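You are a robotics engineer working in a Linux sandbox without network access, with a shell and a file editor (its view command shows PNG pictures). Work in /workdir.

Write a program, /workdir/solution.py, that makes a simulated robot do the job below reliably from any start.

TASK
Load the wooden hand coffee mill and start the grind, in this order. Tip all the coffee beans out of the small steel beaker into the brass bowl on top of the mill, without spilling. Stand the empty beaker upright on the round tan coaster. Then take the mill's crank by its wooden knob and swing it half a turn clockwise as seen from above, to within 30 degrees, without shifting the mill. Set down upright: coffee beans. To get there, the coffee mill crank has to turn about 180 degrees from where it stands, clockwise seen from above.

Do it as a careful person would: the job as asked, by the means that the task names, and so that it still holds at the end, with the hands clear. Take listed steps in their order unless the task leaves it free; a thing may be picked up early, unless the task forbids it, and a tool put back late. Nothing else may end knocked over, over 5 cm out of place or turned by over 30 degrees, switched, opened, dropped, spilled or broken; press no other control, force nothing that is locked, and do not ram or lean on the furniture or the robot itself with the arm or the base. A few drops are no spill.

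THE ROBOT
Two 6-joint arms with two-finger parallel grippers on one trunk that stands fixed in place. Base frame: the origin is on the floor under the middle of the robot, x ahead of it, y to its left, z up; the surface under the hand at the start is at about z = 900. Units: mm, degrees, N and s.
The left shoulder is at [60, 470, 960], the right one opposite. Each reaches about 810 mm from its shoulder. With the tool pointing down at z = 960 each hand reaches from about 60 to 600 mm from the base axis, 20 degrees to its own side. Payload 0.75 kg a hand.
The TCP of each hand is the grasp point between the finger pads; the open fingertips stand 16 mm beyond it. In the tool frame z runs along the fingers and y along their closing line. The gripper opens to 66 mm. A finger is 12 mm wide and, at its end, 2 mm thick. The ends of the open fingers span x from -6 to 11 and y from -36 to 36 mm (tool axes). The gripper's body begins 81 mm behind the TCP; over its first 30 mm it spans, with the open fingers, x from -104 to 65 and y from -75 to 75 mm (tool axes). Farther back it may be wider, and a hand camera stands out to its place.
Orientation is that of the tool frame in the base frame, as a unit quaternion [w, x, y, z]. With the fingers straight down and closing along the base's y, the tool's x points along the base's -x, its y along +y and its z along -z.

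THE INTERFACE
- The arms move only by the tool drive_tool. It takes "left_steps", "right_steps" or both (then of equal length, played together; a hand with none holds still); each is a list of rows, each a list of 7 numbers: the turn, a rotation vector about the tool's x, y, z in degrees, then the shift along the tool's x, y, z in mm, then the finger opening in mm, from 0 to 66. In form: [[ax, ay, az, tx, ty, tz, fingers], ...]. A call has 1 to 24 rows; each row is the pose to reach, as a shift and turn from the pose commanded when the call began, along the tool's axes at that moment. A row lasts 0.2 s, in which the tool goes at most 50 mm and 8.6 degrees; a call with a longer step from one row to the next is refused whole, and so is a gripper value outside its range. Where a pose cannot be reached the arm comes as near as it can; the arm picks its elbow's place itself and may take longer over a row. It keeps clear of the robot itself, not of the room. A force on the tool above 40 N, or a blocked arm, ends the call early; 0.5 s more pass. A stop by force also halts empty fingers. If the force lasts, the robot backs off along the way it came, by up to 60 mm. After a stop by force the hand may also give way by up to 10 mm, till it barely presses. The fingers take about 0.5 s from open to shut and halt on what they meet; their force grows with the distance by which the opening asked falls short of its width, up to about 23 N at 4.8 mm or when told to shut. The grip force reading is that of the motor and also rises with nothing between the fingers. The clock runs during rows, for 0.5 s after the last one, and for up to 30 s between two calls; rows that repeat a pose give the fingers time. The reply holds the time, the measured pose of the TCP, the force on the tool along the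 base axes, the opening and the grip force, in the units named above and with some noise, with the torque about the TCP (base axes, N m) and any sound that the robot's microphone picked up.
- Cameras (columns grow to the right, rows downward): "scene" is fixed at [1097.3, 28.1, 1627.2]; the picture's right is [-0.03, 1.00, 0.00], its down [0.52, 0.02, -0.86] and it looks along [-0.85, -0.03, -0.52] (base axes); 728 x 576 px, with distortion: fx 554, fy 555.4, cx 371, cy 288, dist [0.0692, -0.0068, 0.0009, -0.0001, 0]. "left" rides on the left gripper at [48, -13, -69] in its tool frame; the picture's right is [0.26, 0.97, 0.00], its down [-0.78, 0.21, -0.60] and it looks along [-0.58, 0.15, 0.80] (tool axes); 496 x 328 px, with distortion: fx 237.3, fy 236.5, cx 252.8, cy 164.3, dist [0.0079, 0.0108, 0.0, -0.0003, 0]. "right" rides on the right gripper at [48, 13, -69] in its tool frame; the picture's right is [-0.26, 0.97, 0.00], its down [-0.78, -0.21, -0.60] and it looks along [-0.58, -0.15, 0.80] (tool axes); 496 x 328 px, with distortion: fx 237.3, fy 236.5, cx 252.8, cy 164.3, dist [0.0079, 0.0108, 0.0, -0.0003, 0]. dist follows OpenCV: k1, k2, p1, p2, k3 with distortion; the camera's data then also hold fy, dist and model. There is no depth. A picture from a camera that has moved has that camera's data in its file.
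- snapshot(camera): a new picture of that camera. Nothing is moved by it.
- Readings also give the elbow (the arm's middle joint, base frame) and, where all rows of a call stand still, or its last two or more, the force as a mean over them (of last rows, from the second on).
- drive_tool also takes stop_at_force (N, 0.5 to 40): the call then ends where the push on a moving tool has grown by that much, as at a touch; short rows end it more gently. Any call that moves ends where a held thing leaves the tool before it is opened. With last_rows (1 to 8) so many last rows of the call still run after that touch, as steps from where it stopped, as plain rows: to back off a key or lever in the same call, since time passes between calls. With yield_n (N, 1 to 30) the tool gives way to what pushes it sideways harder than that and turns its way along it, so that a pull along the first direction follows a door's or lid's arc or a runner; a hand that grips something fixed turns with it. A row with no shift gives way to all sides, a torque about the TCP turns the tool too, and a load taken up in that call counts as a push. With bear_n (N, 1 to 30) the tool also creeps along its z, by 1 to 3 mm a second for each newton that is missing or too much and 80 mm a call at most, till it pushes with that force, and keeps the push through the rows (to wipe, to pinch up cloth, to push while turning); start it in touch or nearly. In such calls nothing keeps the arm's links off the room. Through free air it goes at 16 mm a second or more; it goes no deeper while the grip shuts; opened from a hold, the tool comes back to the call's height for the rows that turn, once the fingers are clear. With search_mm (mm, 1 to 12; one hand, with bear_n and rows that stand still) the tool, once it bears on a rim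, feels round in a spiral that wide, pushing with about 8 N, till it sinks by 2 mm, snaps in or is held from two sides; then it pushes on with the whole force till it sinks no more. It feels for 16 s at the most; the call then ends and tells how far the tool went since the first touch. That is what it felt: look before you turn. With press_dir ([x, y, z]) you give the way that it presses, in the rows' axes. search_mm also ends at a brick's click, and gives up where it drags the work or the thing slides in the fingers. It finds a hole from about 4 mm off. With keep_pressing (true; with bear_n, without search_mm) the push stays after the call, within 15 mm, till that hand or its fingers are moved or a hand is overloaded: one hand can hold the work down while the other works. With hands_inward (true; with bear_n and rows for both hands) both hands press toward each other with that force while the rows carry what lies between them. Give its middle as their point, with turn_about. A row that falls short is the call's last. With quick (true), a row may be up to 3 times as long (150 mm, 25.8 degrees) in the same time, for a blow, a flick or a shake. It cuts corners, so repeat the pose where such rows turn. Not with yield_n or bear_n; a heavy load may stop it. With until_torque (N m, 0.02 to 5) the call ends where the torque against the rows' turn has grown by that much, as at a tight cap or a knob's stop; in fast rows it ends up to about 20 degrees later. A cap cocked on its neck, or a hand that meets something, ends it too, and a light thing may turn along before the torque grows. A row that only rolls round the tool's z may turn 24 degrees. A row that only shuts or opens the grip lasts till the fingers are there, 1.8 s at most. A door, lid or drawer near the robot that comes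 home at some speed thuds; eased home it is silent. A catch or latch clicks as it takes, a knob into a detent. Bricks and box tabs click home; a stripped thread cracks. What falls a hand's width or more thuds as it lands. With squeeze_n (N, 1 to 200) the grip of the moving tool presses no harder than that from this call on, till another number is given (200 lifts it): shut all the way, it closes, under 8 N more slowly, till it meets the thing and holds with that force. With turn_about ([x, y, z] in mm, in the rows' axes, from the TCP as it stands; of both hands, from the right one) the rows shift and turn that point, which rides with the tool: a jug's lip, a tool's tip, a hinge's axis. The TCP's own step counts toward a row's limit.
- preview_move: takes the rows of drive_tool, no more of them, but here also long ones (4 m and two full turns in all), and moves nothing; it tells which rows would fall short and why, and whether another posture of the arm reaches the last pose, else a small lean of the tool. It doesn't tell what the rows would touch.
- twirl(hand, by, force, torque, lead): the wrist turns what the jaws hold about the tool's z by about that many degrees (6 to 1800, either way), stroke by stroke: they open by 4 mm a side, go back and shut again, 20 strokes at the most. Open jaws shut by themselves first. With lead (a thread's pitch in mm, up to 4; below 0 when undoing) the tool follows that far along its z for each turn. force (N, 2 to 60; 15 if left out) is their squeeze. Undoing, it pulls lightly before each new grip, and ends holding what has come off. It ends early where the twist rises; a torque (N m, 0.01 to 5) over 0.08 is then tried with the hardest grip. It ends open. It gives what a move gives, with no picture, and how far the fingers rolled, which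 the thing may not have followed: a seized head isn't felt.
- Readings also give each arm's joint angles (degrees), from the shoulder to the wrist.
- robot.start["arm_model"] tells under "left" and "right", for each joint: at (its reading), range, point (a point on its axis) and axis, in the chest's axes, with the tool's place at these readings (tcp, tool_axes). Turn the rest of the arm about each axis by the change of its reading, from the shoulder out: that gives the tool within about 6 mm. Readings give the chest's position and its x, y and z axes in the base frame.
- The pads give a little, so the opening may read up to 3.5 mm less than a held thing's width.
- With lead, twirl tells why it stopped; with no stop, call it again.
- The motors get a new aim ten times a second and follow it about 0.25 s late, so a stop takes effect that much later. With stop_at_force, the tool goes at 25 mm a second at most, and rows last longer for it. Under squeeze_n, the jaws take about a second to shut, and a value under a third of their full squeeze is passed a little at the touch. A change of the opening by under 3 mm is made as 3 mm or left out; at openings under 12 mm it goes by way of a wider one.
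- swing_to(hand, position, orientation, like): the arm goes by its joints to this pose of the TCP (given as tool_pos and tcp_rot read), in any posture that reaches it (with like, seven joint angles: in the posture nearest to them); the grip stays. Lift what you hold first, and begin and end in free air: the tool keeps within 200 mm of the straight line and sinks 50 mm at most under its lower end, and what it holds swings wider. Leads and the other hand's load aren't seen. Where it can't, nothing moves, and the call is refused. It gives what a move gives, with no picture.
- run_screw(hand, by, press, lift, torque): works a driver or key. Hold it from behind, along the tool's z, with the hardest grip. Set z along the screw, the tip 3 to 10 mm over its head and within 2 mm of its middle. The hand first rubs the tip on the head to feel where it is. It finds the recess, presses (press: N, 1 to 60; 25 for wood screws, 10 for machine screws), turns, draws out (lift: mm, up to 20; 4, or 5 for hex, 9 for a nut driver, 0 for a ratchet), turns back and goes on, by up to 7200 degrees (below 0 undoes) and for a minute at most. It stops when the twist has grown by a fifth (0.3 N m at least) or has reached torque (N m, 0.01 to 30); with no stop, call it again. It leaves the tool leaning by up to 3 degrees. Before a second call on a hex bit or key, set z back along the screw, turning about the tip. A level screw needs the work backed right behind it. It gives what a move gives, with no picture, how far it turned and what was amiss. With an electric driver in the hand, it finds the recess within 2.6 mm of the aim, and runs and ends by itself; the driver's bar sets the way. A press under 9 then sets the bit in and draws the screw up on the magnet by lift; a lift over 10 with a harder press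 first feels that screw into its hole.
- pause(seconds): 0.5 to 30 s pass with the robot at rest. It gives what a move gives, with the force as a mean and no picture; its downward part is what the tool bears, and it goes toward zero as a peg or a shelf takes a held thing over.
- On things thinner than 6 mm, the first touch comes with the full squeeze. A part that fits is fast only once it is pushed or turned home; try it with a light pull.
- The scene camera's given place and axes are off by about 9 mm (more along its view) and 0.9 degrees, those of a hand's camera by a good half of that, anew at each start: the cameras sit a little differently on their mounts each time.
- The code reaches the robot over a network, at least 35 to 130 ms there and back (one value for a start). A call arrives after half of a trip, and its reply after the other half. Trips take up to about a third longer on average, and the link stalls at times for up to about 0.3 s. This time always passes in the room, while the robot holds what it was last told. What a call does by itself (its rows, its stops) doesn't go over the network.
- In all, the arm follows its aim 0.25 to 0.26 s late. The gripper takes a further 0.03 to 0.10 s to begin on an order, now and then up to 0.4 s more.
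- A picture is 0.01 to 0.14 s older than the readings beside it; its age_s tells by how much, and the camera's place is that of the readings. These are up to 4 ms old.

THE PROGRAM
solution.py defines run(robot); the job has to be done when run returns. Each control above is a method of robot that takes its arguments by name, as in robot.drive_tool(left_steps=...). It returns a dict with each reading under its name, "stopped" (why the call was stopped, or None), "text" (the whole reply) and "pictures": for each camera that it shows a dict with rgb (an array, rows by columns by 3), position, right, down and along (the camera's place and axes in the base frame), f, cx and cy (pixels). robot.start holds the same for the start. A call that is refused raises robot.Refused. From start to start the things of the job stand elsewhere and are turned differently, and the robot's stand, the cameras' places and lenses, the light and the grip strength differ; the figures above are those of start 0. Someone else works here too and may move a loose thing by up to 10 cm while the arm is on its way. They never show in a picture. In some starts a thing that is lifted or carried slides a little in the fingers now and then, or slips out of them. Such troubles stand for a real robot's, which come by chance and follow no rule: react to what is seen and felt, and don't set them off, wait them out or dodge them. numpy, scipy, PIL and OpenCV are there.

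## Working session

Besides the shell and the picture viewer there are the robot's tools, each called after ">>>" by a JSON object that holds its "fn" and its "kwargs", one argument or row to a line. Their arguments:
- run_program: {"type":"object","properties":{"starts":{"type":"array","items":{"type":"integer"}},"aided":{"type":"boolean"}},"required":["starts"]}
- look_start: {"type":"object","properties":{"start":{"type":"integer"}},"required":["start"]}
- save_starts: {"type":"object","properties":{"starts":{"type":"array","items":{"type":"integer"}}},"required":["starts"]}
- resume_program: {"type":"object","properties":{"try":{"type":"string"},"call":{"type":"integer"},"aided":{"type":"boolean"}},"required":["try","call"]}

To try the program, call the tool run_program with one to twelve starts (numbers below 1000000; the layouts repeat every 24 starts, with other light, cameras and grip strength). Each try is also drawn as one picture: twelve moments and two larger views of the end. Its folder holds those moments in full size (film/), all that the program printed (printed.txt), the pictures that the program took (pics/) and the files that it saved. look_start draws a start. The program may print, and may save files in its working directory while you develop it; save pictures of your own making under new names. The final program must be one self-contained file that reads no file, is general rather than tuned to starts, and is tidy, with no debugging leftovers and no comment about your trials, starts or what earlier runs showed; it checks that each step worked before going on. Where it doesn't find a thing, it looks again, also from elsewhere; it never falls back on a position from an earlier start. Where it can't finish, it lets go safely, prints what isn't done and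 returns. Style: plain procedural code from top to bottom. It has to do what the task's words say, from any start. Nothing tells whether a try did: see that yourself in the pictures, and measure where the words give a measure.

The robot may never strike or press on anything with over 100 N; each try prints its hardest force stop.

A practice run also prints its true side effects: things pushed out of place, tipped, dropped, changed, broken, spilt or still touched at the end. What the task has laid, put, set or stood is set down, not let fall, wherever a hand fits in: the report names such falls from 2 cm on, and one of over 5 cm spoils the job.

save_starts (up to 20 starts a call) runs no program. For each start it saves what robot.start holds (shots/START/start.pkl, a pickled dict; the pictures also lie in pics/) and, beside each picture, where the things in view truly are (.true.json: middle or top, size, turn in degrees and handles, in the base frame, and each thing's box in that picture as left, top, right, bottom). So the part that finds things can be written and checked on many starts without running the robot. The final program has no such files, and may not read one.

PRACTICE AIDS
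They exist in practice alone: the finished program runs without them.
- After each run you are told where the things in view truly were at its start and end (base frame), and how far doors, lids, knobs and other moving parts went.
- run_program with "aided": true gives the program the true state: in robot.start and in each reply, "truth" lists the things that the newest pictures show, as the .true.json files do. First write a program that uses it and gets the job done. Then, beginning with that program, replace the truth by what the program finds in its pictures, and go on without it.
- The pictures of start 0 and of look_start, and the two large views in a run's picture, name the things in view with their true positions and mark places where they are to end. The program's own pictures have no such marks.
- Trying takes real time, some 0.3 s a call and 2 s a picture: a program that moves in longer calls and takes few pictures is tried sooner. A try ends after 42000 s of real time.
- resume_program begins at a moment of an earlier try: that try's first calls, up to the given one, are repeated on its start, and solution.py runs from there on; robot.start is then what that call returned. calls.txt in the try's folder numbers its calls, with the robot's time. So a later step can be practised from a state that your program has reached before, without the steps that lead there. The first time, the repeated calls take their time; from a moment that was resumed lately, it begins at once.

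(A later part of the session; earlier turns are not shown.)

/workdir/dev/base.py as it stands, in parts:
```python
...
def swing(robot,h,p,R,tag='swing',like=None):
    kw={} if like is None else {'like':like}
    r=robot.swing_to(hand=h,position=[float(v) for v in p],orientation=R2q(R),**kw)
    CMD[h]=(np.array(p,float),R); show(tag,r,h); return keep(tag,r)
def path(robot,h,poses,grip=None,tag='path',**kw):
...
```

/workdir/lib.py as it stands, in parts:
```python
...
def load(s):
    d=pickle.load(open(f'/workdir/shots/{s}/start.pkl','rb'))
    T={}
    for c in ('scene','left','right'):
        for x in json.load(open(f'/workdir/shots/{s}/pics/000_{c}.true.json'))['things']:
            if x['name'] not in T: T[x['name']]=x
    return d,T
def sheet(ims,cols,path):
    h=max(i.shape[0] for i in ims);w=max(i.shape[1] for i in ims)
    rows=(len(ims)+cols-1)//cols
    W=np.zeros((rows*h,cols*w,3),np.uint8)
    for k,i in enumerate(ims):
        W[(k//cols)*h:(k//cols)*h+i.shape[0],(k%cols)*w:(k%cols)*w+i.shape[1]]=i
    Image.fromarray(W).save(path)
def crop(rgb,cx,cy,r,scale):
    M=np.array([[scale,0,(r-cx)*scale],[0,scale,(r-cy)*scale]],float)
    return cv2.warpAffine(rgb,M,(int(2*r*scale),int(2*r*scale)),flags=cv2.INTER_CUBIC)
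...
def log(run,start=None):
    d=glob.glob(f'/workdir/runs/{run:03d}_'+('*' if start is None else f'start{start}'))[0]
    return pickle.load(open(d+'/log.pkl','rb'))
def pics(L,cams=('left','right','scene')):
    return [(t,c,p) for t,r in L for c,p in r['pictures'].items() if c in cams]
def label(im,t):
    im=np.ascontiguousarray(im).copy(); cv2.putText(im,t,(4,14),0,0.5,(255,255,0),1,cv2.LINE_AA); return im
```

View /tmp/a.png

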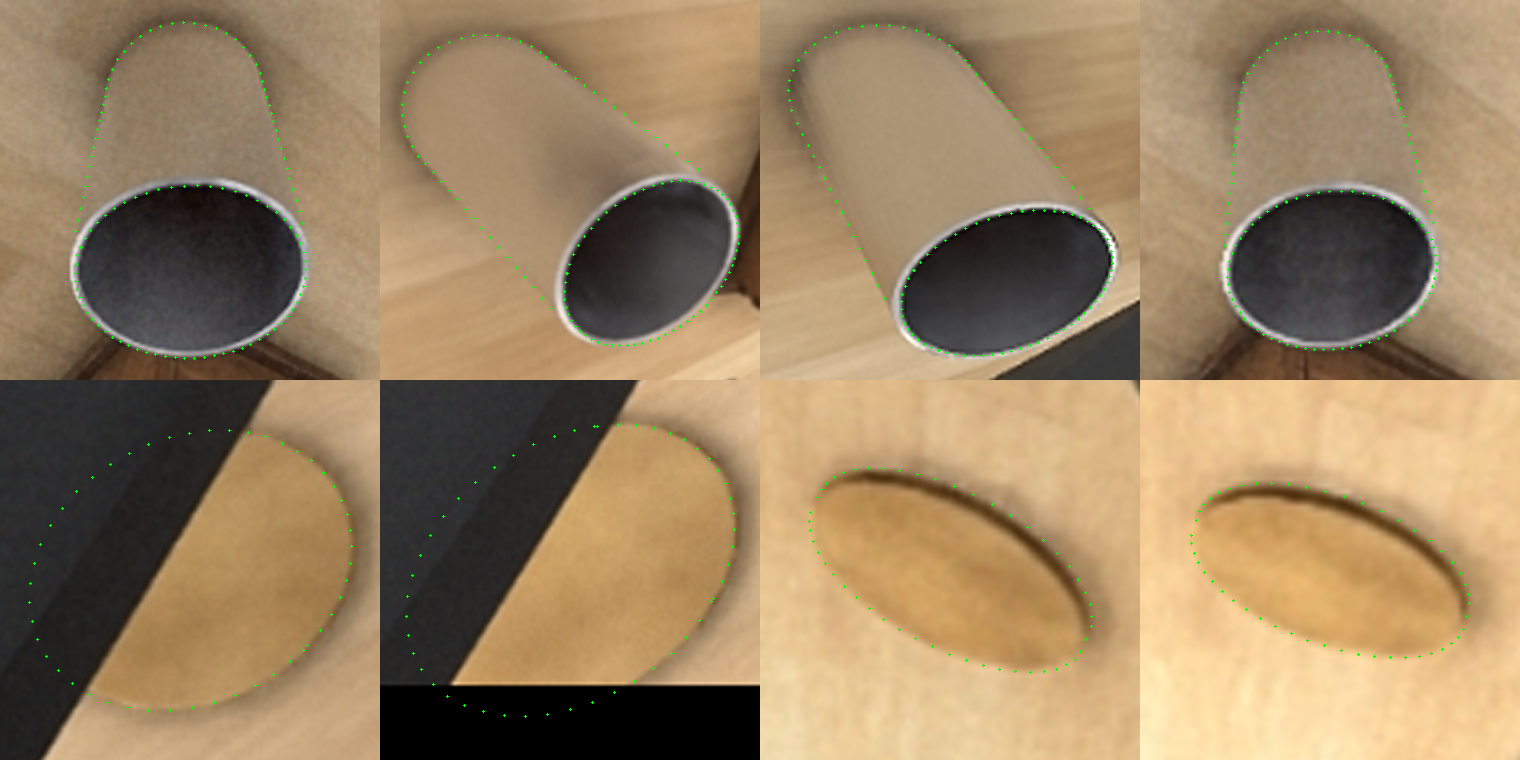

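>>> {"fn": "save_starts", "kwargs": {
  "starts": [40,41,42,43,44,45,46,47,48,49,50,51,52,53,54,55,56,57,58,59]
}}

```text
shots/40: start.pkl, pics/000_scene.true.json, pics/000_right.true.json, pics/000_left.true.json
shots/41: start.pkl, pics/000_scene.true.json, pics/000_right.true.json, pics/000_left.true.json
shots/42: start.pkl, pics/000_scene.true.json, pics/000_right.true.json, pics/000_left.true.json
shots/43: start.pkl, pics/000_scene.true.json, pics/000_right.true.json, pics/000_left.true.json
shots/44: start.pkl, pics/000_scene.true.json, pics/000_right.true.json, pics/000_left.true.json
shots/45: start.pkl, pics/000_scene.true.json, pics/000_right.true.json, pics/000_left.true.json
shots/46: start.pkl, pics/000_scene.true.json, pics/000_right.true.json, pics/000_left.true.json
shots/47: start.pkl, pics/000_scene.true.json, pics/000_right.true.json, pics/000_left.true.json
shots/48: start.pkl, pics/000_scene.true.json, pics/000_right.true.json, pics/000_left.true.json
shots/49: start.pkl, pics/000_scene.true.json, pics/000_right.true.json, pics/000_left.true.json
shots/50: start.pkl, pics/000_scene.true.json, pics/000_right.true.json, pics/000_left.true.json
shots/51: start.pkl, pics/000_scene.true.json, pics/000_right.true.json, pics/000_left.true.json
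shots/52: start.pkl, pics/000_scene.true.json, pics/000_right.true.json, pics/000_left.true.json
shots/53: start.pkl, pics/000_scene.true.json, pics/000_right.true.json, pics/000_left.true.json
shots/54: start.pkl, pics/000_scene.true.json, pics/000_right.true.json, pics/000_left.true.json
shots/55: start.pkl, pics/000_scene.true.json, pics/000_right.true.json, pics/000_left.true.json
shots/56: start.pkl, pics/000_scene.true.json, pics/000_right.true.json, pics/000_left.true.json
shots/57: start.pkl, pics/000_scene.true.json, pics/000_right.true.json, pics/000_left.true.json
shots/58: start.pkl, pics/000_scene.true.json, pics/000_right.true.json, pics/000_left.true.json
shots/59: start.pkl, pics/000_scene.true.json, pics/000_right.true.json, pics/000_left.true.json
```

>>> {"fn": "save_starts", "kwargs": {
  "starts": [60,61,62,63,64,65,66,67,68,69,70,71,72,73,74,75,76,77,78,79]
}}

```text
shots/60: start.pkl, pics/000_scene.true.json, pics/000_right.true.json, pics/000_left.true.json
shots/61: start.pkl, pics/000_scene.true.json, pics/000_right.true.json, pics/000_left.true.json
shots/62: start.pkl, pics/000_scene.true.json, pics/000_right.true.json, pics/000_left.true.json
shots/63: start.pkl, pics/000_scene.true.json, pics/000_right.true.json, pics/000_left.true.json
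shots/64: start.pkl, pics/000_scene.true.json, pics/000_right.true.json, pics/000_left.true.json
shots/65: start.pkl, pics/000_scene.true.json, pics/000_right.true.json, pics/000_left.true.json
shots/66: start.pkl, pics/000_scene.true.json, pics/000_right.true.json, pics/000_left.true.json
shots/67: start.pkl, pics/000_scene.true.json, pics/000_right.true.json, pics/000_left.true.json
shots/68: start.pkl, pics/000_scene.true.json, pics/000_right.true.json, pics/000_left.true.json
shots/69: start.pkl, pics/000_scene.true.json, pics/000_right.true.json, pics/000_left.true.json
shots/70: start.pkl, pics/000_scene.true.json, pics/000_right.true.json, pics/000_left.true.json
shots/71: start.pkl, pics/000_scene.true.json, pics/000_right.true.json, pics/000_left.true.json
shots/72: start.pkl, pics/000_scene.true.json, pics/000_right.true.json, pics/000_left.true.json
shots/73: start.pkl, pics/000_scene.true.json, pics/000_right.true.json, pics/000_left.true.json
shots/74: start.pkl, pics/000_scene.true.json, pics/000_right.true.json, pics/000_left.true.json
shots/75: start.pkl, pics/000_scene.true.json, pics/000_right.true.json, pics/000_left.true.json
shots/76: start.pkl, pics/000_scene.true.json, pics/000_right.true.json, pics/000_left.true.json
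shots/77: start.pkl, pics/000_scene.true.json, pics/000_right.true.json, pics/000_left.true.json
shots/78: start.pkl, pics/000_scene.true.json, pics/000_right.true.json, pics/000_left.true.json
shots/79: start.pkl, pics/000_scene.true.json, pics/000_right.true.json, pics/000_left.true.json
```

```bash
mkdir -p /workdir/src; cd /workdir; cat > src/a_head.py <<'EOF'
"""Load the hand coffee mill and start the grind.

The beaker, the mill and the coaster are found by fitting their outlines to the pictures. One Kalman
filter holds their places together with the errors of the joints and the cameras, so every picture
also calibrates the robot. Units: mm, degrees, N and s; rotations are 3 x 3 matrices.
"""
from types import SimpleNamespace

import cv2
import numpy as np
from scipy.spatial.transform import Rotation

HANDS = ("left", "right")
OTHER = {"left": "right", "right": "left"}
X, Y, Z = np.eye(3)
TABLE = 900.0

# The arms.
SHOULDER = {"left": np.array([60.0, 470.0, 960.0]), "right": np.array([60.0, -470.0, 960.0])}
UPPER_ARM = np.array([59.55, 0.0, 300.0])
FOREARM, HAND_LENGTH, OPEN = 300.0, 199.7, 66.0
JOINT_SIGN = {"left": np.array([-1, 1, 1, -1, 1, -1]), "right": np.ones(6)}
JOINT_LOW = np.array([-120, -75, 20, -150, -98, -170])
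JOINT_HIGH = np.array([120, 66, 164, 150, 120, 170])
FINGER_BALLS = [(4, 2, 11, 6), (3, 5, 0, 9), (2, 9, -15, 13), (0, 14, -33, 18), (0, 19, -55, 24)]
BODY_BALLS = [(8, -54, -98, 25), (8, -18, -98, 25), (8, 18, -98, 25), (8, 54, -98, 25), (48, -12, -77, 17),
              (48, 12, -77, 17), (36, 0, -100, 27), (-79, -8, -113, 26), (-79, 8, -113, 26), (-48, 0, -118, 24),
              (0, 0, -135, 38), (0, 0, -170, 38), (0, 0, -205, 42)]

# The things, each with its origin in the middle of its foot. A solid is (kind, r0, z0, r1, z1, x): a square
# box or a cone from radius r0 at z0 to r1 at z1, x off the axis. A cone names its sharp ends, if it has any.
CUP_HEIGHT, CUP_RIM, CUP_FOOT = 85.0, 31.0, 26.0
BOWL_TOP, BOWL_RIM = 160.8, 56.3
CRANK_LENGTH, CRANK_TOP, KNOB_RADIUS, KNOB_TOP = 70.0, 199.5, 11.8, 244.0
COASTER_RADIUS, COASTER_HEIGHT = 47.0, 7.0
SOLIDS = {
    "mill": [("box", 64.7, 0, 64.7, 9.7, 0), ("box", 57.7, 9.7, 57.7, 85.3, 0), ("box", 61.8, 85.3, 61.8, 95.7, 0),
             ("cone", 27.2, 100.8, 50.8, 124.2, 0), ("cone", 50.8, 124.2, 53.8, 158, 0)],
    "crank": [("cone foot top", KNOB_RADIUS, 203, KNOB_RADIUS, KNOB_TOP - 2, CRANK_LENGTH)],
    "cup": [("cone foot", CUP_FOOT, 0, CUP_RIM - 0.2, CUP_HEIGHT - 1, 0)],
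    "coaster": [("cone foot top", COASTER_RADIUS, 0, COASTER_RADIUS, COASTER_HEIGHT, 0)],
}
RIMS = {"mill": (BOWL_RIM, BOWL_TOP, 1.65), "cup": (CUP_RIM - 0.8, CUP_HEIGHT - 0.6, 0.8)}

# The filter's state, with each part's standard deviation before the first picture.
PRIOR = {
    "left joints": [1.0, 0.6, 0.7, 2.2, 1.8, 4.0], "right joints": [1.0, 0.6, 0.7, 2.2, 1.8, 4.0],
    "left lens": [0.4] * 3, "right lens": [0.4] * 3, "scene lens": [0.7] * 3 + [10.0] * 3,
    "mill": [30.0, 30.0, 10.0], "bridge": [0.0], "crank": [10.0], "cup": [30.0, 30.0, 1.0], "coaster": [30.0, 30.0],
    "grasp": [2.0] * 6,
}
ENDS = np.cumsum([len(sigma) for sigma in PRIOR.values()])
AT = {name: slice(end - len(PRIOR[name]), end) for name, end in zip(PRIOR, ENDS)}
JOINT_DRIFT = np.array([0.08, 0.08, 0.08, 0.3, 0.3, 0.4])


class Stuck(Exception):
    """A step cannot be done."""


# ---------------------------------------------------------------- geometry

def unit(v):
    return v / np.maximum(np.linalg.norm(v, axis=-1, keepdims=True), 1e-9)


def turn(vector):
    """The rotation matrices of rotation vectors in degrees."""
    vector = np.asarray(vector, float)
    return Rotation.from_rotvec(np.radians(vector).reshape(-1, 3)).as_matrix().reshape(vector.shape + (3,))


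def about(axis, angle):
    return turn(np.asarray(angle, float)[..., None] * axis)


def turn_vector(rot):
    return np.degrees(Rotation.from_matrix(rot.reshape(-1, 3, 3)).as_rotvec()).reshape(rot.shape[:-1])


def inverse(rot):
    return np.swapaxes(rot, -1, -2)


def apply(rot, v):
    return (rot @ np.asarray(v, float)[..., None])[..., 0]


def wrap(angle):
    return (angle + 180) % 360 - 180


def azimuth(v):
    return np.degrees(np.arctan2(v[..., 1], v[..., 0]))


def toward(angle):
    """Level unit vectors at these azimuths."""
    a = np.radians(angle)
    return np.stack([np.cos(a), np.sin(a), 0 * a], -1)


def pointing(heading, pitch, roll=0.0):
    """The tool's rotation with its fingers along a heading, pitched down and rolled."""
    return about(Z, heading) @ about(Y, 90 + np.asarray(pitch)) @ about(Z, roll)


def grid(*axes):
    """All combinations of the given values, as one flat array for each axis."""
    return [a.ravel().astype(float) for a in np.meshgrid(*axes, indexing="ij")]


# ---------------------------------------------------------------- the arms' kinematics

def forward(hand, q):
    """TCP, tool rotation, elbow and wrist for joint angles of shape (..., 6)."""
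    q = np.moveaxis(np.asarray(q, float), -1, 0)
    upper = about(Z, q[0]) @ about(Y, q[1])
    fore = upper @ about(Y, q[2] - 90)
    rot = fore @ about(X, q[3]) @ about(Y, q[4]) @ about(X, q[5]) @ about(Y, 90)
    elbow = SHOULDER[hand] + upper @ UPPER_ARM
    wrist = elbow + fore[..., 0] * FOREARM
    return wrist + rot[..., 2] * HAND_LENGTH, rot, elbow, wrist


def joints_for(hand, pos, rot):
    """Joint angles for tool poses, with the forearm rolled by 90 degrees at most; NaN out of reach."""
    wrist = pos - rot[..., 2] * HAND_LENGTH - SHOULDER[hand]
    span, upper = np.linalg.norm(wrist, axis=-1), np.linalg.norm(UPPER_ARM)
    rise = np.degrees(np.arcsin(wrist[..., 2] / span))
    at_shoulder, at_wrist = (np.degrees(np.arccos(np.clip((a * a + span ** 2 - b * b) / (2 * a * span), -1, 1)))
                             for a, b in ((upper, FOREARM), (FOREARM, upper)))
    waist = azimuth(wrist)
    shoulder = np.degrees(np.arctan2(UPPER_ARM[2], UPPER_ARM[0])) - rise - at_shoulder
    elbow = 90 - rise + at_wrist - shoulder
    rest = inverse(about(Z, waist) @ about(Y, shoulder + elbow - 90)) @ rot @ about(Y, -90)
    side = np.where(rest[..., 2, 0] > 0, -1, 1)
    bend = side * np.degrees(np.arccos(np.clip(rest[..., 0, 0], -1, 1)))
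    twist = np.degrees(np.arctan2(side * rest[..., 1, 0], -side * rest[..., 2, 0] + 1e-7))
    rest = inverse(about(X, twist) @ about(Y, bend)) @ rest
    roll = np.degrees(np.arctan2(rest[..., 2, 1], rest[..., 1, 1]))
    q = np.stack([waist, shoulder, elbow, twist, bend, roll], -1)
    return np.where((span < upper + FOREARM - 12)[..., None], q, np.nan)


def nearest_wrist(q, like):
    """Of the two wrist postures that give the same pose, the one nearer to `like`."""
    flipped = np.concatenate([q[..., :3], wrap(q[..., 3:4] + 180), -q[..., 4:5], wrap(q[..., 5:] + 180)], -1)
    nearer = np.abs(flipped - like).sum(-1) < np.abs(q - like).sum(-1)
    return np.where(nearer[..., None], flipped, q)


def joint_path(hand, pos, rot, like=None):
    """Continuous joint angles along tool paths of shape (..., steps); NaN where they leave the joints' range."""
    q = joints_for(hand, pos, rot)
    for k in range(q.shape[-2]):
        like = q[..., k, :] = q[..., k, :] if like is None else nearest_wrist(q[..., k, :], like)
    return np.where(((q >= JOINT_LOW) & (q <= JOINT_HIGH)).all(-1, keepdims=True), q, np.nan)


def read_joints(reply, hand):
    return np.delete(np.array(reply[f"{hand}_joint angles"], float), 2) * JOINT_SIGN[hand]


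def read_pose(reply, hand):
    quaternion = np.roll(np.array(reply[f"{hand}_tcp_rot"], float), -1)
    return np.array(reply[f"{hand}_tool_pos"], float), Rotation.from_quat(quaternion).as_matrix()


def tool_pose(w, hand, x=None):
    """Where the tool truly is: its reading, corrected by the joints' errors."""
    x = w.x if x is None else x
    q = read_joints(w.reply, hand)
    pos, rot = read_pose(w.reply, hand)
    (read_pos, true_pos), (read_rot, true_rot), _, _ = forward(hand, [q, q + x[AT[f"{hand} joints"]]])
    return pos + true_pos - read_pos, true_rot @ read_rot.T @ rot


def true_joints(w, hand):
    return read_joints(w.reply, hand) + w.x[AT[f"{hand} joints"]]


def cup_in_tool(w, x=None):
    """The held beaker's foot and rotation in the tool's frame."""
    error = (w.x if x is None else x)[AT["grasp"]]
    pos, rot = w.grasp
    return turn(error[:3]) @ pos + error[3:], turn(error[:3]) @ rot


def thing_pose(w, name, x=None):
    """A thing's foot and rotation in the base frame."""
    x = w.x if x is None else x
    if name == "cup" and w.holder:
        pos, rot = tool_pose(w, w.holder, x)
        foot, lean = cup_in_tool(w, x)
        return pos + rot @ foot, rot @ lean
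    if name == "cup":
        return x[AT["cup"]] + TABLE * Z, np.eye(3)
    if name == "coaster":
        return np.r_[x[AT["coaster"]], TABLE], np.eye(3)
    return np.r_[x[AT["mill"]][:2], TABLE], about(Z, x[AT[name]][-1])


# ---------------------------------------------------------------- clearance

def arm_balls(hand, q, width):
    """Centres and radii of balls that cover the gripper and the forearm."""
    fingers = [(x, side * (y + width / 2), z, r) for x, y, z, r in FINGER_BALLS for side in (-1, 1)]
    local = np.array(fingers + BODY_BALLS, float)
    pos, rot, elbow, wrist = forward(hand, q)
    share = np.linspace(0.2, 1, 5)[:, None]
    forearm = wrist[..., None, :] + share * (elbow - wrist)[..., None, :]
    centres = np.concatenate([pos[..., None, :] + local[:, :3] @ inverse(rot), forearm], -2)
    return centres, np.r_[local[:, 3], np.full(5, 36.0)]


def cup_points():
    height, angle = grid(np.linspace(0, CUP_HEIGHT, 5), np.arange(0, 360, 24))
    radius = CUP_FOOT + (CUP_RIM - CUP_FOOT) * height / CUP_HEIGHT
    return toward(angle) * radius[:, None] + height[:, None] * Z


def to_post(points, foot, radius, height):
    side = np.hypot(points[..., 0] - foot[0], points[..., 1] - foot[1]) - radius
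    above = points[..., 2] - foot[2] - height
    return np.hypot(np.maximum(side, 0), np.maximum(above, 0)) + np.minimum(np.maximum(side, above), 0)


def to_rod(points, a, b, radius):
    along = np.clip(((points - a) * (b - a)).sum(-1) / ((b - a) ** 2).sum(-1), 0, 1)
    return np.linalg.norm(points - a - along[..., None] * (b - a), axis=-1) - radius


def to_things(w, points, skip=()):
    """Distance from points to the table, the things on it, and the clutter that may stand beyond them."""
    gaps = [np.full(points.shape[:-1], 300.0)]
    if "table" not in skip:
        gaps.append(points[..., 2] - TABLE)
    if "mill" in w.known:
        foot, rot = thing_pose(w, "mill")
        corner = np.abs((points - foot) @ rot) - [65, 65, 97]
        gaps.append(np.linalg.norm(np.maximum(corner, 0), axis=-1) + np.minimum(corner.max(-1), 0))
        gaps.append(to_post(points, foot, BOWL_RIM + 2, BOWL_TOP + 2))
        gaps.append(to_post(points, foot, 8, CRANK_TOP + 1))
        if "crank" in w.known:
            bridge = foot + 176 * Z
            gaps.append(to_rod(points, bridge, bridge + 48 * toward(w.x[AT["mill"]][2] + w.x[AT["bridge"]][0]), 8))
            if "crank" not in skip:
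                knob = foot + CRANK_LENGTH * toward(w.x[AT["crank"]][0])
                gaps.append(to_rod(points, foot + 196 * Z, knob + 196 * Z, 7))
                gaps.append(to_rod(points, knob + 205 * Z, knob + (KNOB_TOP - 8) * Z, KNOB_RADIUS + 1))
        else:
            gaps.append(to_post(points, foot, CRANK_LENGTH + KNOB_RADIUS, KNOB_TOP))
    if "cup" in w.known and not w.holder and "cup" not in skip:
        gaps.append(to_post(points, thing_pose(w, "cup")[0], CUP_RIM, CUP_HEIGHT))
    if "unseen" not in skip:
        # Until a thing is found it may be anywhere; beyond the work there may be jugs and taller appliances.
        for name, height in (("mill", KNOB_TOP), ("cup", CUP_HEIGHT)):
            if name not in w.known:
                gaps.append(np.maximum(points[..., 2] - TABLE - height, 230 - points[..., 0]))
        for beyond, height in ((660, 180), (760, 500)):
            gaps.append(np.maximum(points[..., 2] - TABLE - height, beyond - points[..., 0]))
    return np.min(gaps, 0)


def clearance(w, hand, q, skip=(), width=OPEN):
    """The least distance of an arm and its load from everything else; negative where q is NaN."""
    valid = ~np.isnan(q).any(-1)
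    gap = np.full(valid.shape, -100.0)
    if not valid.any():
        return gap
    q = q[valid]
    centres, radii = arm_balls(hand, q, width)
    gaps = [to_things(w, centres, skip) - radii]
    others, sizes = arm_balls(OTHER[hand], true_joints(w, OTHER[hand]), OPEN)
    for centre, size in zip(others[8::2], sizes[8::2]):
        gaps.append(np.linalg.norm(centres - centre, axis=-1) - radii - size - 25)
    gaps.append(to_post(centres, SHOULDER[hand], 70, 60)[:, :-5] - radii[:-5])
    if w.holder == hand:
        foot, lean = cup_in_tool(w)
        pos, rot, _, _ = forward(hand, q)
        gaps.append(to_things(w, pos[:, None] + (foot + cup_points() @ lean.T) @ inverse(rot), skip))
    gap[valid] = np.concatenate(gaps, -1).min(-1)
    return gap

EOF
cat > src/c_vision.py <<'EOF'

# ---------------------------------------------------------------- pictures

def make_view(picture):
    """A picture with its lens; `rot` turns base axes into the camera's right, down and along."""
    left, _, right = np.linalg.svd(np.array([picture["right"], picture["down"], picture["along"]], float))
    rgb = np.asarray(picture["rgb"], np.float32)[..., :3]
    return SimpleNamespace(
        rot=left @ right, eye=np.array(picture["position"], float),
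        focal=np.array([picture["f"], picture.get("fy", picture["f"])]), centre=np.array([picture["cx"], picture["cy"]]),
        dist=np.array(picture.get("dist", [0] * 5), float), image=cv2.GaussianBlur(rgb, (0, 0), 0.55) / 140,
        fingers=np.zeros(rgb.shape[:2], np.float32))


def project(view, points):
    local = (points - view.eye) @ view.rot.T
    depth = np.maximum(local[..., 2], 1.0)
    x, y = local[..., 0] / depth, local[..., 1] / depth
    k1, k2, p1, p2, k3 = view.dist
    r2 = np.minimum(x * x + y * y, 3)
    gain = 1 + r2 * (k1 + r2 * (k2 + r2 * k3))
    bent = np.stack([x * gain + 2 * p1 * x * y + p2 * (r2 + 2 * x * x),
                     y * gain + 2 * p2 * x * y + p1 * (r2 + 2 * y * y)], -1)
    return bent * view.focal + view.centre


def sample(image, pixels):
    """The image's channels at pixels of shape (n, ..., 2)."""
    where = pixels.astype(np.float32).reshape(len(pixels), -1, 2)
    values = cv2.remap(image, where, None, cv2.INTER_LINEAR, borderMode=cv2.BORDER_REPLICATE)
    return values.reshape(pixels.shape[:-1] + (-1,))


def in_picture(view, pixels):
    inside = ((pixels > 3) & (pixels < np.array(view.fingers.shape[::-1]) - 4)).all(-1)
    return inside & (sample(view.fingers, pixels)[..., 0] < 0.5)


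def edge_normals(view, points, tangents, outward):
    """The pixels of edge points, and unit vectors across the edge there that point outward."""
    pixels = project(view, points)
    along = unit(project(view, points + 0.2 * tangents) - pixels)
    across = np.stack([along[..., 1], -along[..., 0]], -1)
    sign = ((project(view, points + 0.2 * outward) - pixels) * across).sum(-1, keepdims=True)
    return pixels, np.where(sign < 0, -across, across)


def find_edges(view, pixels, normals, polarity, reach):
    """Along each normal, the offset of the likeliest edge and its strength from 0 to 1.

    Polarity 1 asks for an edge that gets brighter outward, -1 for one that gets darker, 0 for any.
    """
    steps = np.arange(-reach - 1, reach + 1.1, 0.5)
    line = pixels[:, None] + steps[:, None] * normals[:, None]
    aside = (normals[:, ::-1] * [1, -1])[:, None]
    profile = sum(sample(view.image, line + k * aside) for k in (-1, 0, 1)) / 3
    change = profile[:, 2:] - profile[:, :-2]
    slope = np.where(polarity[:, None] == 0, np.linalg.norm(change, axis=2), polarity[:, None] * change.sum(2) * 0.58)
    middle = slope[:, 1:-1]
    peaks = (middle >= slope[:, :-2]) & (middle > slope[:, 2:])
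    merit = peaks * np.sqrt(np.maximum(middle, 0)) * np.exp(-(steps[2:-2] / reach) ** 2)
    best, row = merit.argmax(1) + 1, np.arange(len(pixels))
    before, top, after = (slope[row, best + k] for k in (-1, 0, 1))
    offset = steps[best + 1] + 0.5 * np.clip(0.5 * (before - after) / np.minimum(before - 2 * top + after, -1e-6), -1, 1)
    return offset, np.clip(top / 0.1, 0, 1) * (merit.max(1) > 0)


def robust_step(misfit, value, weights, prior, reach):
    """Lowers the weighted misfit in pixels plus the prior's pull to zero; gives the value and its information."""
    scale = max(0.5, reach / 4)
    for _ in range(3):
        now = misfit(value)
        slopes = np.stack([(misfit(value + step) - now) / 0.01 for step in 0.01 * np.eye(len(value))], 1)
        weighted = slopes * (weights / (1 + (now / scale) ** 2) / (2 * scale) ** 2)[:, None]
        information = slopes.T @ weighted + prior
        value = value - np.linalg.solve(information, weighted.T @ now + prior @ value)
    return value, information


def finger_edges(width):
    """Points, tangents and outward directions along the outline of the two fingers, in the tool's frame."""
    lines = [((8.75, 0, 16), (-0.96, -0.08, 15.85), Z, np.linspace(0.25, 0.75, 6)),
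             ((-0.96, -0.08, 15.85), (-15.5, 3.96, -24), -Y, np.linspace(0.08, 1, 14)),
             ((8.75, 2.06, 16), (16.8, 19.4, -24), Z, np.linspace(0.08, 0.7, 14))]
    edges = []
    for mirror in ([1, 1, 1], [1, -1, 1]):
        for a, b, outward, shares in lines:
            a, b = (np.array([a, b]) + width / 2 * Y) * mirror
            edges += [(a + share * (b - a), unit(b - a), outward * mirror) for share in shares]
    return np.array(edges).transpose(1, 0, 2)


def find_mount(picture, reply, hand):
    """A hand camera's place and rotation in the tool's frame, from the fingers in its picture."""
    view = make_view(picture)
    pos, rot = read_pose(reply, hand)
    eye, axes = rot.T @ (view.eye - pos), view.rot @ rot
    points, tangents, outward = finger_edges(reply[f"{hand}_width"])
    view.image = 0.5 * np.log(view.image + 0.1)

    def mounted(error):
        view.eye, view.rot = eye + error[3:], axes @ turn(error[:3])
        return view

    error, prior = np.zeros(6), np.diag(np.array([0.5] * 3 + [4.5] * 3) ** -2)
    for reach in (40, 30, 20, 12, 8, 5, 3, 2, 2):
        if reach == 3:
            view.image = make_view(picture).image
        pixels, normals = edge_normals(mounted(error), points, tangents, outward)
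        offset, strength = find_edges(view, pixels, normals, np.ones(len(points)), reach)
        error, _ = robust_step(lambda e: ((project(mounted(e), points) - pixels) * normals).sum(1) - offset,
                               error, strength, prior, reach)
    mounted(error)
    return SimpleNamespace(eye=view.eye, rot=view.rot, quality=np.mean((np.abs(offset) < 1) & (strength > 0.2)))


def finger_mask(view, mount, width):
    lens = SimpleNamespace(**{**vars(view), "eye": mount.eye, "rot": mount.rot})
    corners = np.array([(8.75, 0, 16), (8.75, 2, 16), (-1, 0, 16), (-24, 6.5, -48), (22, 30, -48), (22, 6, -48)])
    mask = np.zeros_like(view.fingers)
    for mirror in ([1, 1, 1], [1, -1, 1]):
        cv2.fillConvexPoly(mask, cv2.convexHull(project(lens, (corners + width / 2 * Y) * mirror).astype(np.int32)), 1)
    return cv2.dilate(mask, np.ones((7, 7)))


def camera_pose(w, view, x=None):
    """A camera's place and rotation, as the filter has them."""
    x = w.x if x is None else x
    error = x[AT[f"{view.camera} lens"]]
    if view.camera == "scene":
        return view.given.eye + error[3:], view.given.rot @ turn(error[:3])
    pos, rot = tool_pose(w, view.camera, x)
    mount, tilt, tips = w.mounts[view.camera], turn(error), 10 * Z
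    return pos + rot @ (tips + tilt @ (mount.eye - tips)), mount.rot @ (rot @ tilt).T


def snapshot(w, camera):
    """A new picture; the joints' errors may have changed with the posture since the last one."""
    for hand in HANDS:
        q, at = read_joints(w.reply, hand), AT[f"{hand} joints"]
        travel = min(np.linalg.norm(q - w.pictured[hand]) / 100, 1.5)
        w.cov[at, at] += np.diag(JOINT_DRIFT ** 2) * (travel + 0.03)
        w.pictured[hand] = q
    picture = w.robot.snapshot(camera=camera)["pictures"][camera]
    view = make_view(picture)
    view.camera, view.given = camera, SimpleNamespace(eye=view.eye, rot=view.rot)
    if camera != "scene":
        view.fingers = finger_mask(view, w.mounts[camera], w.reply[f"{camera}_width"])
    view.eye, view.rot = camera_pose(w, view)
    return view


# ---------------------------------------------------------------- outlines of the things

def box_edges(solid, eye):
    _, half, low, _, high, _ = solid
    edges, shares = [], np.linspace(-0.9, 0.9, 10)[:, None]
    for angle in (0, 90, 180, 270):
        face, along = toward(angle), toward(angle + 90)
        seen = eye @ face > half
        for height, cap_seen in ((low, eye[2] < low), (high, eye[2] > high)):
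            if seen or cap_seen:
                edges.append((half * (face + shares * along) + height * Z, along, face, 0))
        if seen != (eye @ along > half):
            edges.append((half * (face + along) + np.arange(low + 5, high, 8)[:, None] * Z, Z, face, 0))
    return edges


def cone_edges(solid, eye, ends):
    _, r0, low, r1, high, x = solid
    eye, flare = eye - x * X, (r1 - r0) / (high - low)
    radius_at_eye, edges = r0 + flare * (eye[2] - low), []
    around = toward(np.arange(0, 360, 7.5 if r0 > 20 else 20))
    for end, radius, height, cap_seen in (("foot", r0, low, eye[2] < low), ("top", r1, high, eye[2] > high)):
        out = around[(around @ eye > radius_at_eye) != cap_seen]
        if end in ends:
            edges.append((x * X + radius * out + height * Z, np.cross(Z, out), out, 0))
    if abs(radius_at_eye) < np.hypot(eye[0], eye[1]):
        heights = np.arange(low + 2.5, high, 4)[:, None]
        for side in (-1, 1):
            out = toward(azimuth(eye) + side * np.degrees(np.arccos(radius_at_eye / np.hypot(eye[0], eye[1]))))
            edges.append((x * X + (r0 + flare * (heights - low)) * out + heights * Z, unit(flare * out + Z), out, 0))
    return edges


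def rim_edges(rim, eye, focal):
    """The two sides of a thin bright rim; blur keeps them about a pixel from its middle at least."""
    radius, height, half = rim
    out = toward(np.arange(0, 360, 6))
    middle, tangent = radius * out + height * Z, np.cross(Z, out)
    across = unit(np.cross(eye - middle, tangent))
    across *= np.sign((across * out).sum(1, keepdims=True) + 1e-9)
    half = np.hypot(half, 0.75 * np.linalg.norm(eye - height * Z) / focal)
    return [(middle - half * across, tangent, across, 1), (middle + half * across, tangent, across, -1)]


def blocked(points, eye, solid):
    """Whether a solid stands between each point and the eye."""
    kind, r0, low, r1, high, x = solid
    flare = (r1 - r0) / (high - low)
    faces = toward(np.arange(0, 360, 90 if kind == "box" else 15)) - flare * Z
    limits = np.r_[r0 - flare * low + x * faces[:, 0], high, -low] - 0.9
    faces = np.vstack([faces, Z, -Z])
    rate = (eye - points) @ faces.T + 1e-9
    crossing = (limits - points @ faces.T) / rate
    return np.where(rate < 0, crossing, 0).max(-1) < np.where(rate > 0, crossing, 1).min(-1)


def outline(name, eye, focal):
    """Points, tangents, outward directions and polarities of a thing's edges, seen from an eye in its frame."""
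    edges, rims = [], []
    open_top = name in RIMS and unit(eye - RIMS[name][1] * Z)[2] > 0.15
    if open_top:
        rims = rim_edges(RIMS[name], eye, focal)
    for solid in SOLIDS[name]:
        ends = solid[0] + (" top" if name == "cup" and not open_top else "")
        edges += box_edges(solid, eye) if solid[0] == "box" else cone_edges(solid, eye, ends)
    if name == "crank":
        along = np.arange(10, 60, 3)[:, None] * X + CRANK_TOP * Z
        edges += [(along + 6 * side * Y, X, side * Y, -1) for side in (-1, 1)]
    points, tangents, outward, polarity = (
        np.vstack([np.broadcast_to(edge[k], edge[0].shape) for edge in rims + edges]) for k in range(4))
    hidden = np.any([blocked(points, eye, solid) for solid in SOLIDS[name]], 0)
    hidden[:sum(len(rim[0]) for rim in rims)] = False
    return points[~hidden], tangents[~hidden], outward[~hidden], polarity[~hidden, 0]


def in_sight(w, camera, eye, name, points):
    """Whether points of a thing are seen past the other things and the arms."""
    seen = np.ones(points.shape[:-1], bool)
    for other in sorted(w.known - {name, "coaster"}):
        foot, rot = thing_pose(w, other)
        for solid in SOLIDS[other]:
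            seen &= ~blocked((points - foot) @ rot, (eye - foot) @ rot, solid)
    for hand in HANDS:
        if hand != camera:
            for centre, radius in zip(*arm_balls(hand, true_joints(w, hand), w.reply[f"{hand}_width"])):
                seen &= to_rod(centre, points, eye, radius) > 0
    return seen


def seen_outline(w, view, name, foot, rot):
    """The part of a thing's outline that the picture can show, relative to its foot, and its share of the whole."""
    points, tangents, outward, polarity = outline(name, (view.eye - foot) @ rot, view.focal[0])
    points, tangents, outward = points @ rot.T, tangents @ rot.T, outward @ rot.T
    seen = in_picture(view, project(view, foot + points)) & in_sight(w, view.camera, view.eye, name, foot + points)
    return points[seen], tangents[seen], outward[seen], polarity[seen], seen.mean()


# ---------------------------------------------------------------- fitting, searching and the filter

def pose_slopes(w, view, name, x):
    """How a thing's turn and shift against the camera change with the filter's state."""
    def relative(state):
        eye, axes = camera_pose(w, view, state)
        foot, rot = thing_pose(w, name, state)
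        return (axes @ (foot - eye)) @ view.rot, view.rot.T @ axes @ rot

    foot, rot = relative(x)
    parts = [f"{view.camera} lens", f"{view.camera} joints", name, "mill" if name == "crank" else name]
    parts += [f"{w.holder} joints", "grasp"] if name == "cup" and w.holder else []
    slopes = np.zeros((6, len(x)))
    for part in set(parts) & set(AT):
        for k in range(AT[part].start, AT[part].stop):
            moved_foot, moved_rot = relative(x + 0.01 * (np.arange(len(x)) == k))
            slopes[:, k] = np.r_[turn_vector(moved_rot @ rot.T), moved_foot - foot] / 0.01
    return slopes


def fit(w, view, name, x, cov):
    """Fits a thing's outline near its place in the state x. Gives the updated state and how well it fits."""
    view.eye, view.rot = camera_pose(w, view, x)
    foot, rot = thing_pose(w, name, x)
    slopes = pose_slopes(w, view, name, x)
    ray = foot - view.eye
    spread = slopes @ cov @ slopes.T + np.diag([0.3] * 3 + [0.4] * 3) ** 2
    spread[3:, 3:] += np.outer(ray, ray) * 0.005 ** 2
    prior, error = np.linalg.inv(spread), np.zeros(6)
    blur = np.sqrt(np.trace(spread[3:, 3:])) * view.focal[0] / max(np.linalg.norm(ray), 100)
    for reach in [r for r in (10, 8, 6, 4) if r < 2.5 * blur + 2] + [3, 2, 2]:
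        turned = turn(error[:3])
        points, tangents, outward, polarity, share = seen_outline(w, view, name, foot + error[3:], turned @ rot)
        if len(points) < 15:
            return SimpleNamespace(quality=0.0, share=0.0, surprise=0.0)
        pixels, normals = edge_normals(view, foot + error[3:] + points, tangents, outward)
        offset, strength = find_edges(view, pixels, normals, polarity, reach)
        points = points @ turned

        def misfit(e):
            return ((project(view, foot + e[3:] + points @ turn(e[:3]).T) - pixels) * normals).sum(1) - offset

        error, information = robust_step(misfit, error, strength, prior, reach)
    gain = cov @ slopes.T @ prior
    return SimpleNamespace(
        quality=np.mean(np.minimum(2 * strength, 1) * np.exp(-(misfit(error) / 0.9) ** 2)), share=share,
        surprise=error @ prior @ error, x=x + gain @ error,
        cov=cov - gain @ (spread - np.linalg.inv(information)) @ gain.T)


def reset(x, cov, part, value, sigma):
    """The filter's state with one part set anew."""
    x, cov, at = x.copy(), cov.copy(), AT[part]
    x[at], cov[at, :], cov[:, at] = value, 0, 0
    cov[at, at] = np.diag(np.square(sigma))
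    return x, cov


def colours(view, points):
    """Median brightness, blueness and greenness (as logarithms) at groups of points of shape (n, m, 3)."""
    red, green, blue = np.moveaxis(np.log(sample(view.image, project(view, points)) + 0.06), -1, 0)
    return np.moveaxis(np.median([(red + green) / 2, blue - red, green - red], axis=-1), 0, -1)


def looks_like(view, name, feet):
    """From 0 to 1, how well the colours at these places suit a thing that stands there."""
    ring = toward(np.arange(0, 360, 30))
    spots = np.stack(grid(np.arange(280, 620, 20), np.arange(-350, 350, 20), [TABLE]), 1)
    spots = spots[in_picture(view, project(view, spots))]
    if len(spots) < 10:
        return np.ones(len(feet))
    table = colours(view, spots[:, None])
    table = np.median(table[table[:, 0] >= np.percentile(table[:, 0], 45)], 0)

    def shade(radius, height):
        return (colours(view, feet[:, None] + radius * ring + height * Z) - table).T

    def above(value, low, high):
        return np.clip((value - low) / (high - low), 0, 1)

    if name == "mill":
        light, blue, _ = shade(45, 70)
        return above(-light, 0.05, 0.3) * above(-blue - table[1], 0.05, 0.2)
    if name == "cup":
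        light, blue, green = shade(17, CUP_HEIGHT)
        return above(-light, 0.1, 0.4) * above(0.45 - np.abs(blue + table[1]) - np.abs(green + table[2]), 0, 0.15)
    (light, blue, green), (_, blue_around, _) = shade(38, COASTER_HEIGHT), shade(60, 0)
    return above(blue_around - blue, 0.02, 0.1) * above(light, -0.9, -0.6) * above(green, -0.3, -0.18)


def likely_places(w, view, name, low, high):
    """The few places (x, y, yaw) in a rectangle of the table where a thing's outline suits the picture best."""
    distance = np.linalg.norm(np.r_[(low + high) / 2, TABLE + 50] - view.eye)
    step = np.clip(3 * distance / view.focal[0], 3, 5)
    soft = cv2.GaussianBlur(view.image, (0, 0), 0.5 * step * view.focal[0] / distance)
    slope_x, slope_y = (cv2.Sobel(soft, cv2.CV_32F, dx, 1 - dx, scale=1 / 8) for dx in (1, 0))
    field = np.dstack([slope_x.sum(2), slope_y.sum(2), (slope_x ** 2 - slope_y ** 2).sum(2), 2 * (slope_x * slope_y).sum(2)])
    size = np.sqrt(np.hypot(field[..., 2], field[..., 3]))[..., None] + 0.025
    field /= np.dstack([1.7 * size, 1.7 * size, size ** 2, size ** 2])
    found = []
    for corner in zip(*grid(np.arange(low[0], high[0], 60), np.arange(low[1], high[1], 60))):
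        feet = np.stack(grid(np.arange(0, 60, step), np.arange(0, 60, step), [TABLE]), 1) + [*corner, 0]
        feet = feet[in_picture(view, project(view, feet + SOLIDS[name][-1][4] / 2 * Z)) & (feet[:, :2] <= high).all(1)]
        feet = feet[looks_like(view, name, feet) > 0.3] if len(feet) else feet
        for yaw in (np.arange(-45, 45, 9) if name == "mill" else [0]) if len(feet) else []:
            rot, middle = about(Z, yaw), feet.mean(0)
            points, tangents, outward, polarity = outline(name, (view.eye - middle) @ rot, view.focal[0])
            keep = polarity >= 0
            points, polarity = points[keep] @ rot.T, polarity[keep]
            nx, ny = edge_normals(view, middle + points, tangents[keep] @ rot.T, outward[keep] @ rot.T)[1].T
            pixels = project(view, feet[:, None] + points)
            gx, gy, along, askew = np.moveaxis(sample(field, pixels), -1, 0)
            suits = np.where(polarity > 0, gx * nx + gy * ny, along * (nx * nx - ny * ny) + askew * 2 * nx * ny)
            score = (suits * in_picture(view, pixels)).mean(1)
            found.append((score.max(), *feet[score.argmax(), :2], yaw))
    places = []
    for _, *place in sorted(found, reverse=True):
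        if len(places) < 4 and all(np.hypot(place[0] - p[0], place[1] - p[1]) > 12 for p in places):
            places.append(place)
    return places


def search(w, view, name, low, high):
    """The best fit of a thing that may stand anywhere in a rectangle of the table."""
    view.eye, view.rot = camera_pose(w, view)
    best = SimpleNamespace(quality=0.0, share=0.0, surprise=0.0)
    for x, y, yaw in likely_places(w, view, name, low, high):
        value, sigma = {"mill": ([x, y, yaw], [25, 25, 6]), "cup": ([x, y, 0], [20, 20, 1]),
                        "coaster": ([x, y], [20, 20])}[name]
        result = fit(w, view, name, *reset(w.x, w.cov, name, value, sigma))
        if result.share > 0.35:
            result.quality *= looks_like(view, name, np.array([[x, y, TABLE]]))[0] ** 0.3
            best = max(best, result, key=lambda r: r.quality)
    return best

EOF
cat > dev/off.py <<'EOF'
import sys; sys.path[:0]=['/workdir']
from lib import *
import glob,time
for f in sorted(glob.glob('/workdir/src/*.py')): exec(compile(open(f).read(),f,'exec'))
np.set_printoptions(precision=1,suppress=True,linewidth=170)
class Fake:
    def __init__(s,d): s.d=d;s.start=d
    def snapshot(s,camera): return s.d
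def blank(d):
    w=SimpleNamespace(robot=Fake(d),reply=d,x=np.zeros(ENDS[-1]),cov=np.diag(np.concatenate(list(PRIOR.values()))**2),known=set(),holder=None,grasp=None,pictured={h:read_joints(d,h) for h in HANDS})
    return w
def draw(w,view,names,x=None,size=None,r=None):
    x=w.x if x is None else x
    view.eye,view.rot=camera_pose(w,view,x);U=[]
    for n in names:
        foot,rot=thing_pose(w,n,x);U.append(project(view,foot+seen_outline(w,view,n,foot,rot)[0]))
    U=np.vstack(U);rgb=np.clip(view.image*140,0,255).astype(np.uint8)
    if size is None or not len(U):
        im=rgb.copy();V=U
    else:
        c=(U.max(0)+U.min(0))/2;r=r or (U.max(0)-U.min(0)).max()/2+10;k=size/2/r;im=crop(rgb,c[0],c[1],r,k);V=(U-c+r)*k
    for u in V: cv2.circle(im,(int(round(u[0])),int(round(u[1]))),1,(0,255,0),-1)
    return im
EOF
cat > dev/t10.py <<'EOF'
exec(open('/workdir/dev/off.py').read())
bad=[];Q=[];t0=time.time()
for s in range(int(sys.argv[1]),int(sys.argv[2])):
    d,T=load(s);w=blank(d);w.mounts={h:find_mount(d['pictures'][h],d,h) for h in HANDS}
    v=snapshot(w,'scene');line=f'{s} mounts '+' '.join('%.2f'%w.mounts[h].quality for h in HANDS);row=[w.mounts[h].quality for h in HANDS];flag=min(row)<.7
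    for n,k in (('mill','coffee mill'),('cup','coffee bean cup'),('coaster','coaster')):
        r=search(w,v,n,np.array([220,-540.]),np.array([660,440.]))
        e=np.linalg.norm(r.x[AT[n]][:2]-T[k]['centre'][:2]) if r.quality>0 else 999
        line+=f' | {n} q {r.quality:.2f} sh {r.share:.2f} e {e:.0f}';row+=[r.quality,e]
        if e<50:
            w.x,w.cov=r.x,r.cov;w.known.add(n)
        if e>50 or r.quality<.45:
            flag=True;b=T[k]['box'];bad.append(label(crop(d['pictures']['scene']['rgb'],(b[0]+b[2])/2,(b[1]+b[3])/2,80,1.5),f'{s} {n} {e:.0f}'))
    Q.append(row)
    if flag: print(line)
print(np.percentile(Q,[0,10,50,90,100],axis=0).round(2).tolist(),time.time()-t0)
if bad: sheet(bad,6,'/tmp/a.png')
EOF
python3 dev/t10.py 0 80
```

```text
1 mounts 0.59 1.00 | mill q 0.61 sh 1.00 e 19 | cup q 0.86 sh 1.00 e 15 | coaster q 0.76 sh 1.00 e 17
14 mounts 1.00 1.00 | mill q 0.59 sh 1.00 e 3 | cup q 0.78 sh 1.00 e 8 | coaster q 0.36 sh 1.00 e 298
[[0.59, 0.75, 0.56, 1.95, 0.64, 0.78, 0.36, 1.68], [0.99, 0.94, 0.6, 4.04, 0.73, 3.3, 0.64, 4.47], [1.0, 1.0, 0.65, 9.98, 0.8, 10.85, 0.77, 10.51], [1.0, 1.0, 0.7, 21.5, 0.9, 19.8, 0.86, 21.67], [1.0, 1.0, 0.73, 27.93, 0.94, 31.4, 0.9, 298.15]] 281.7801778316498
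```

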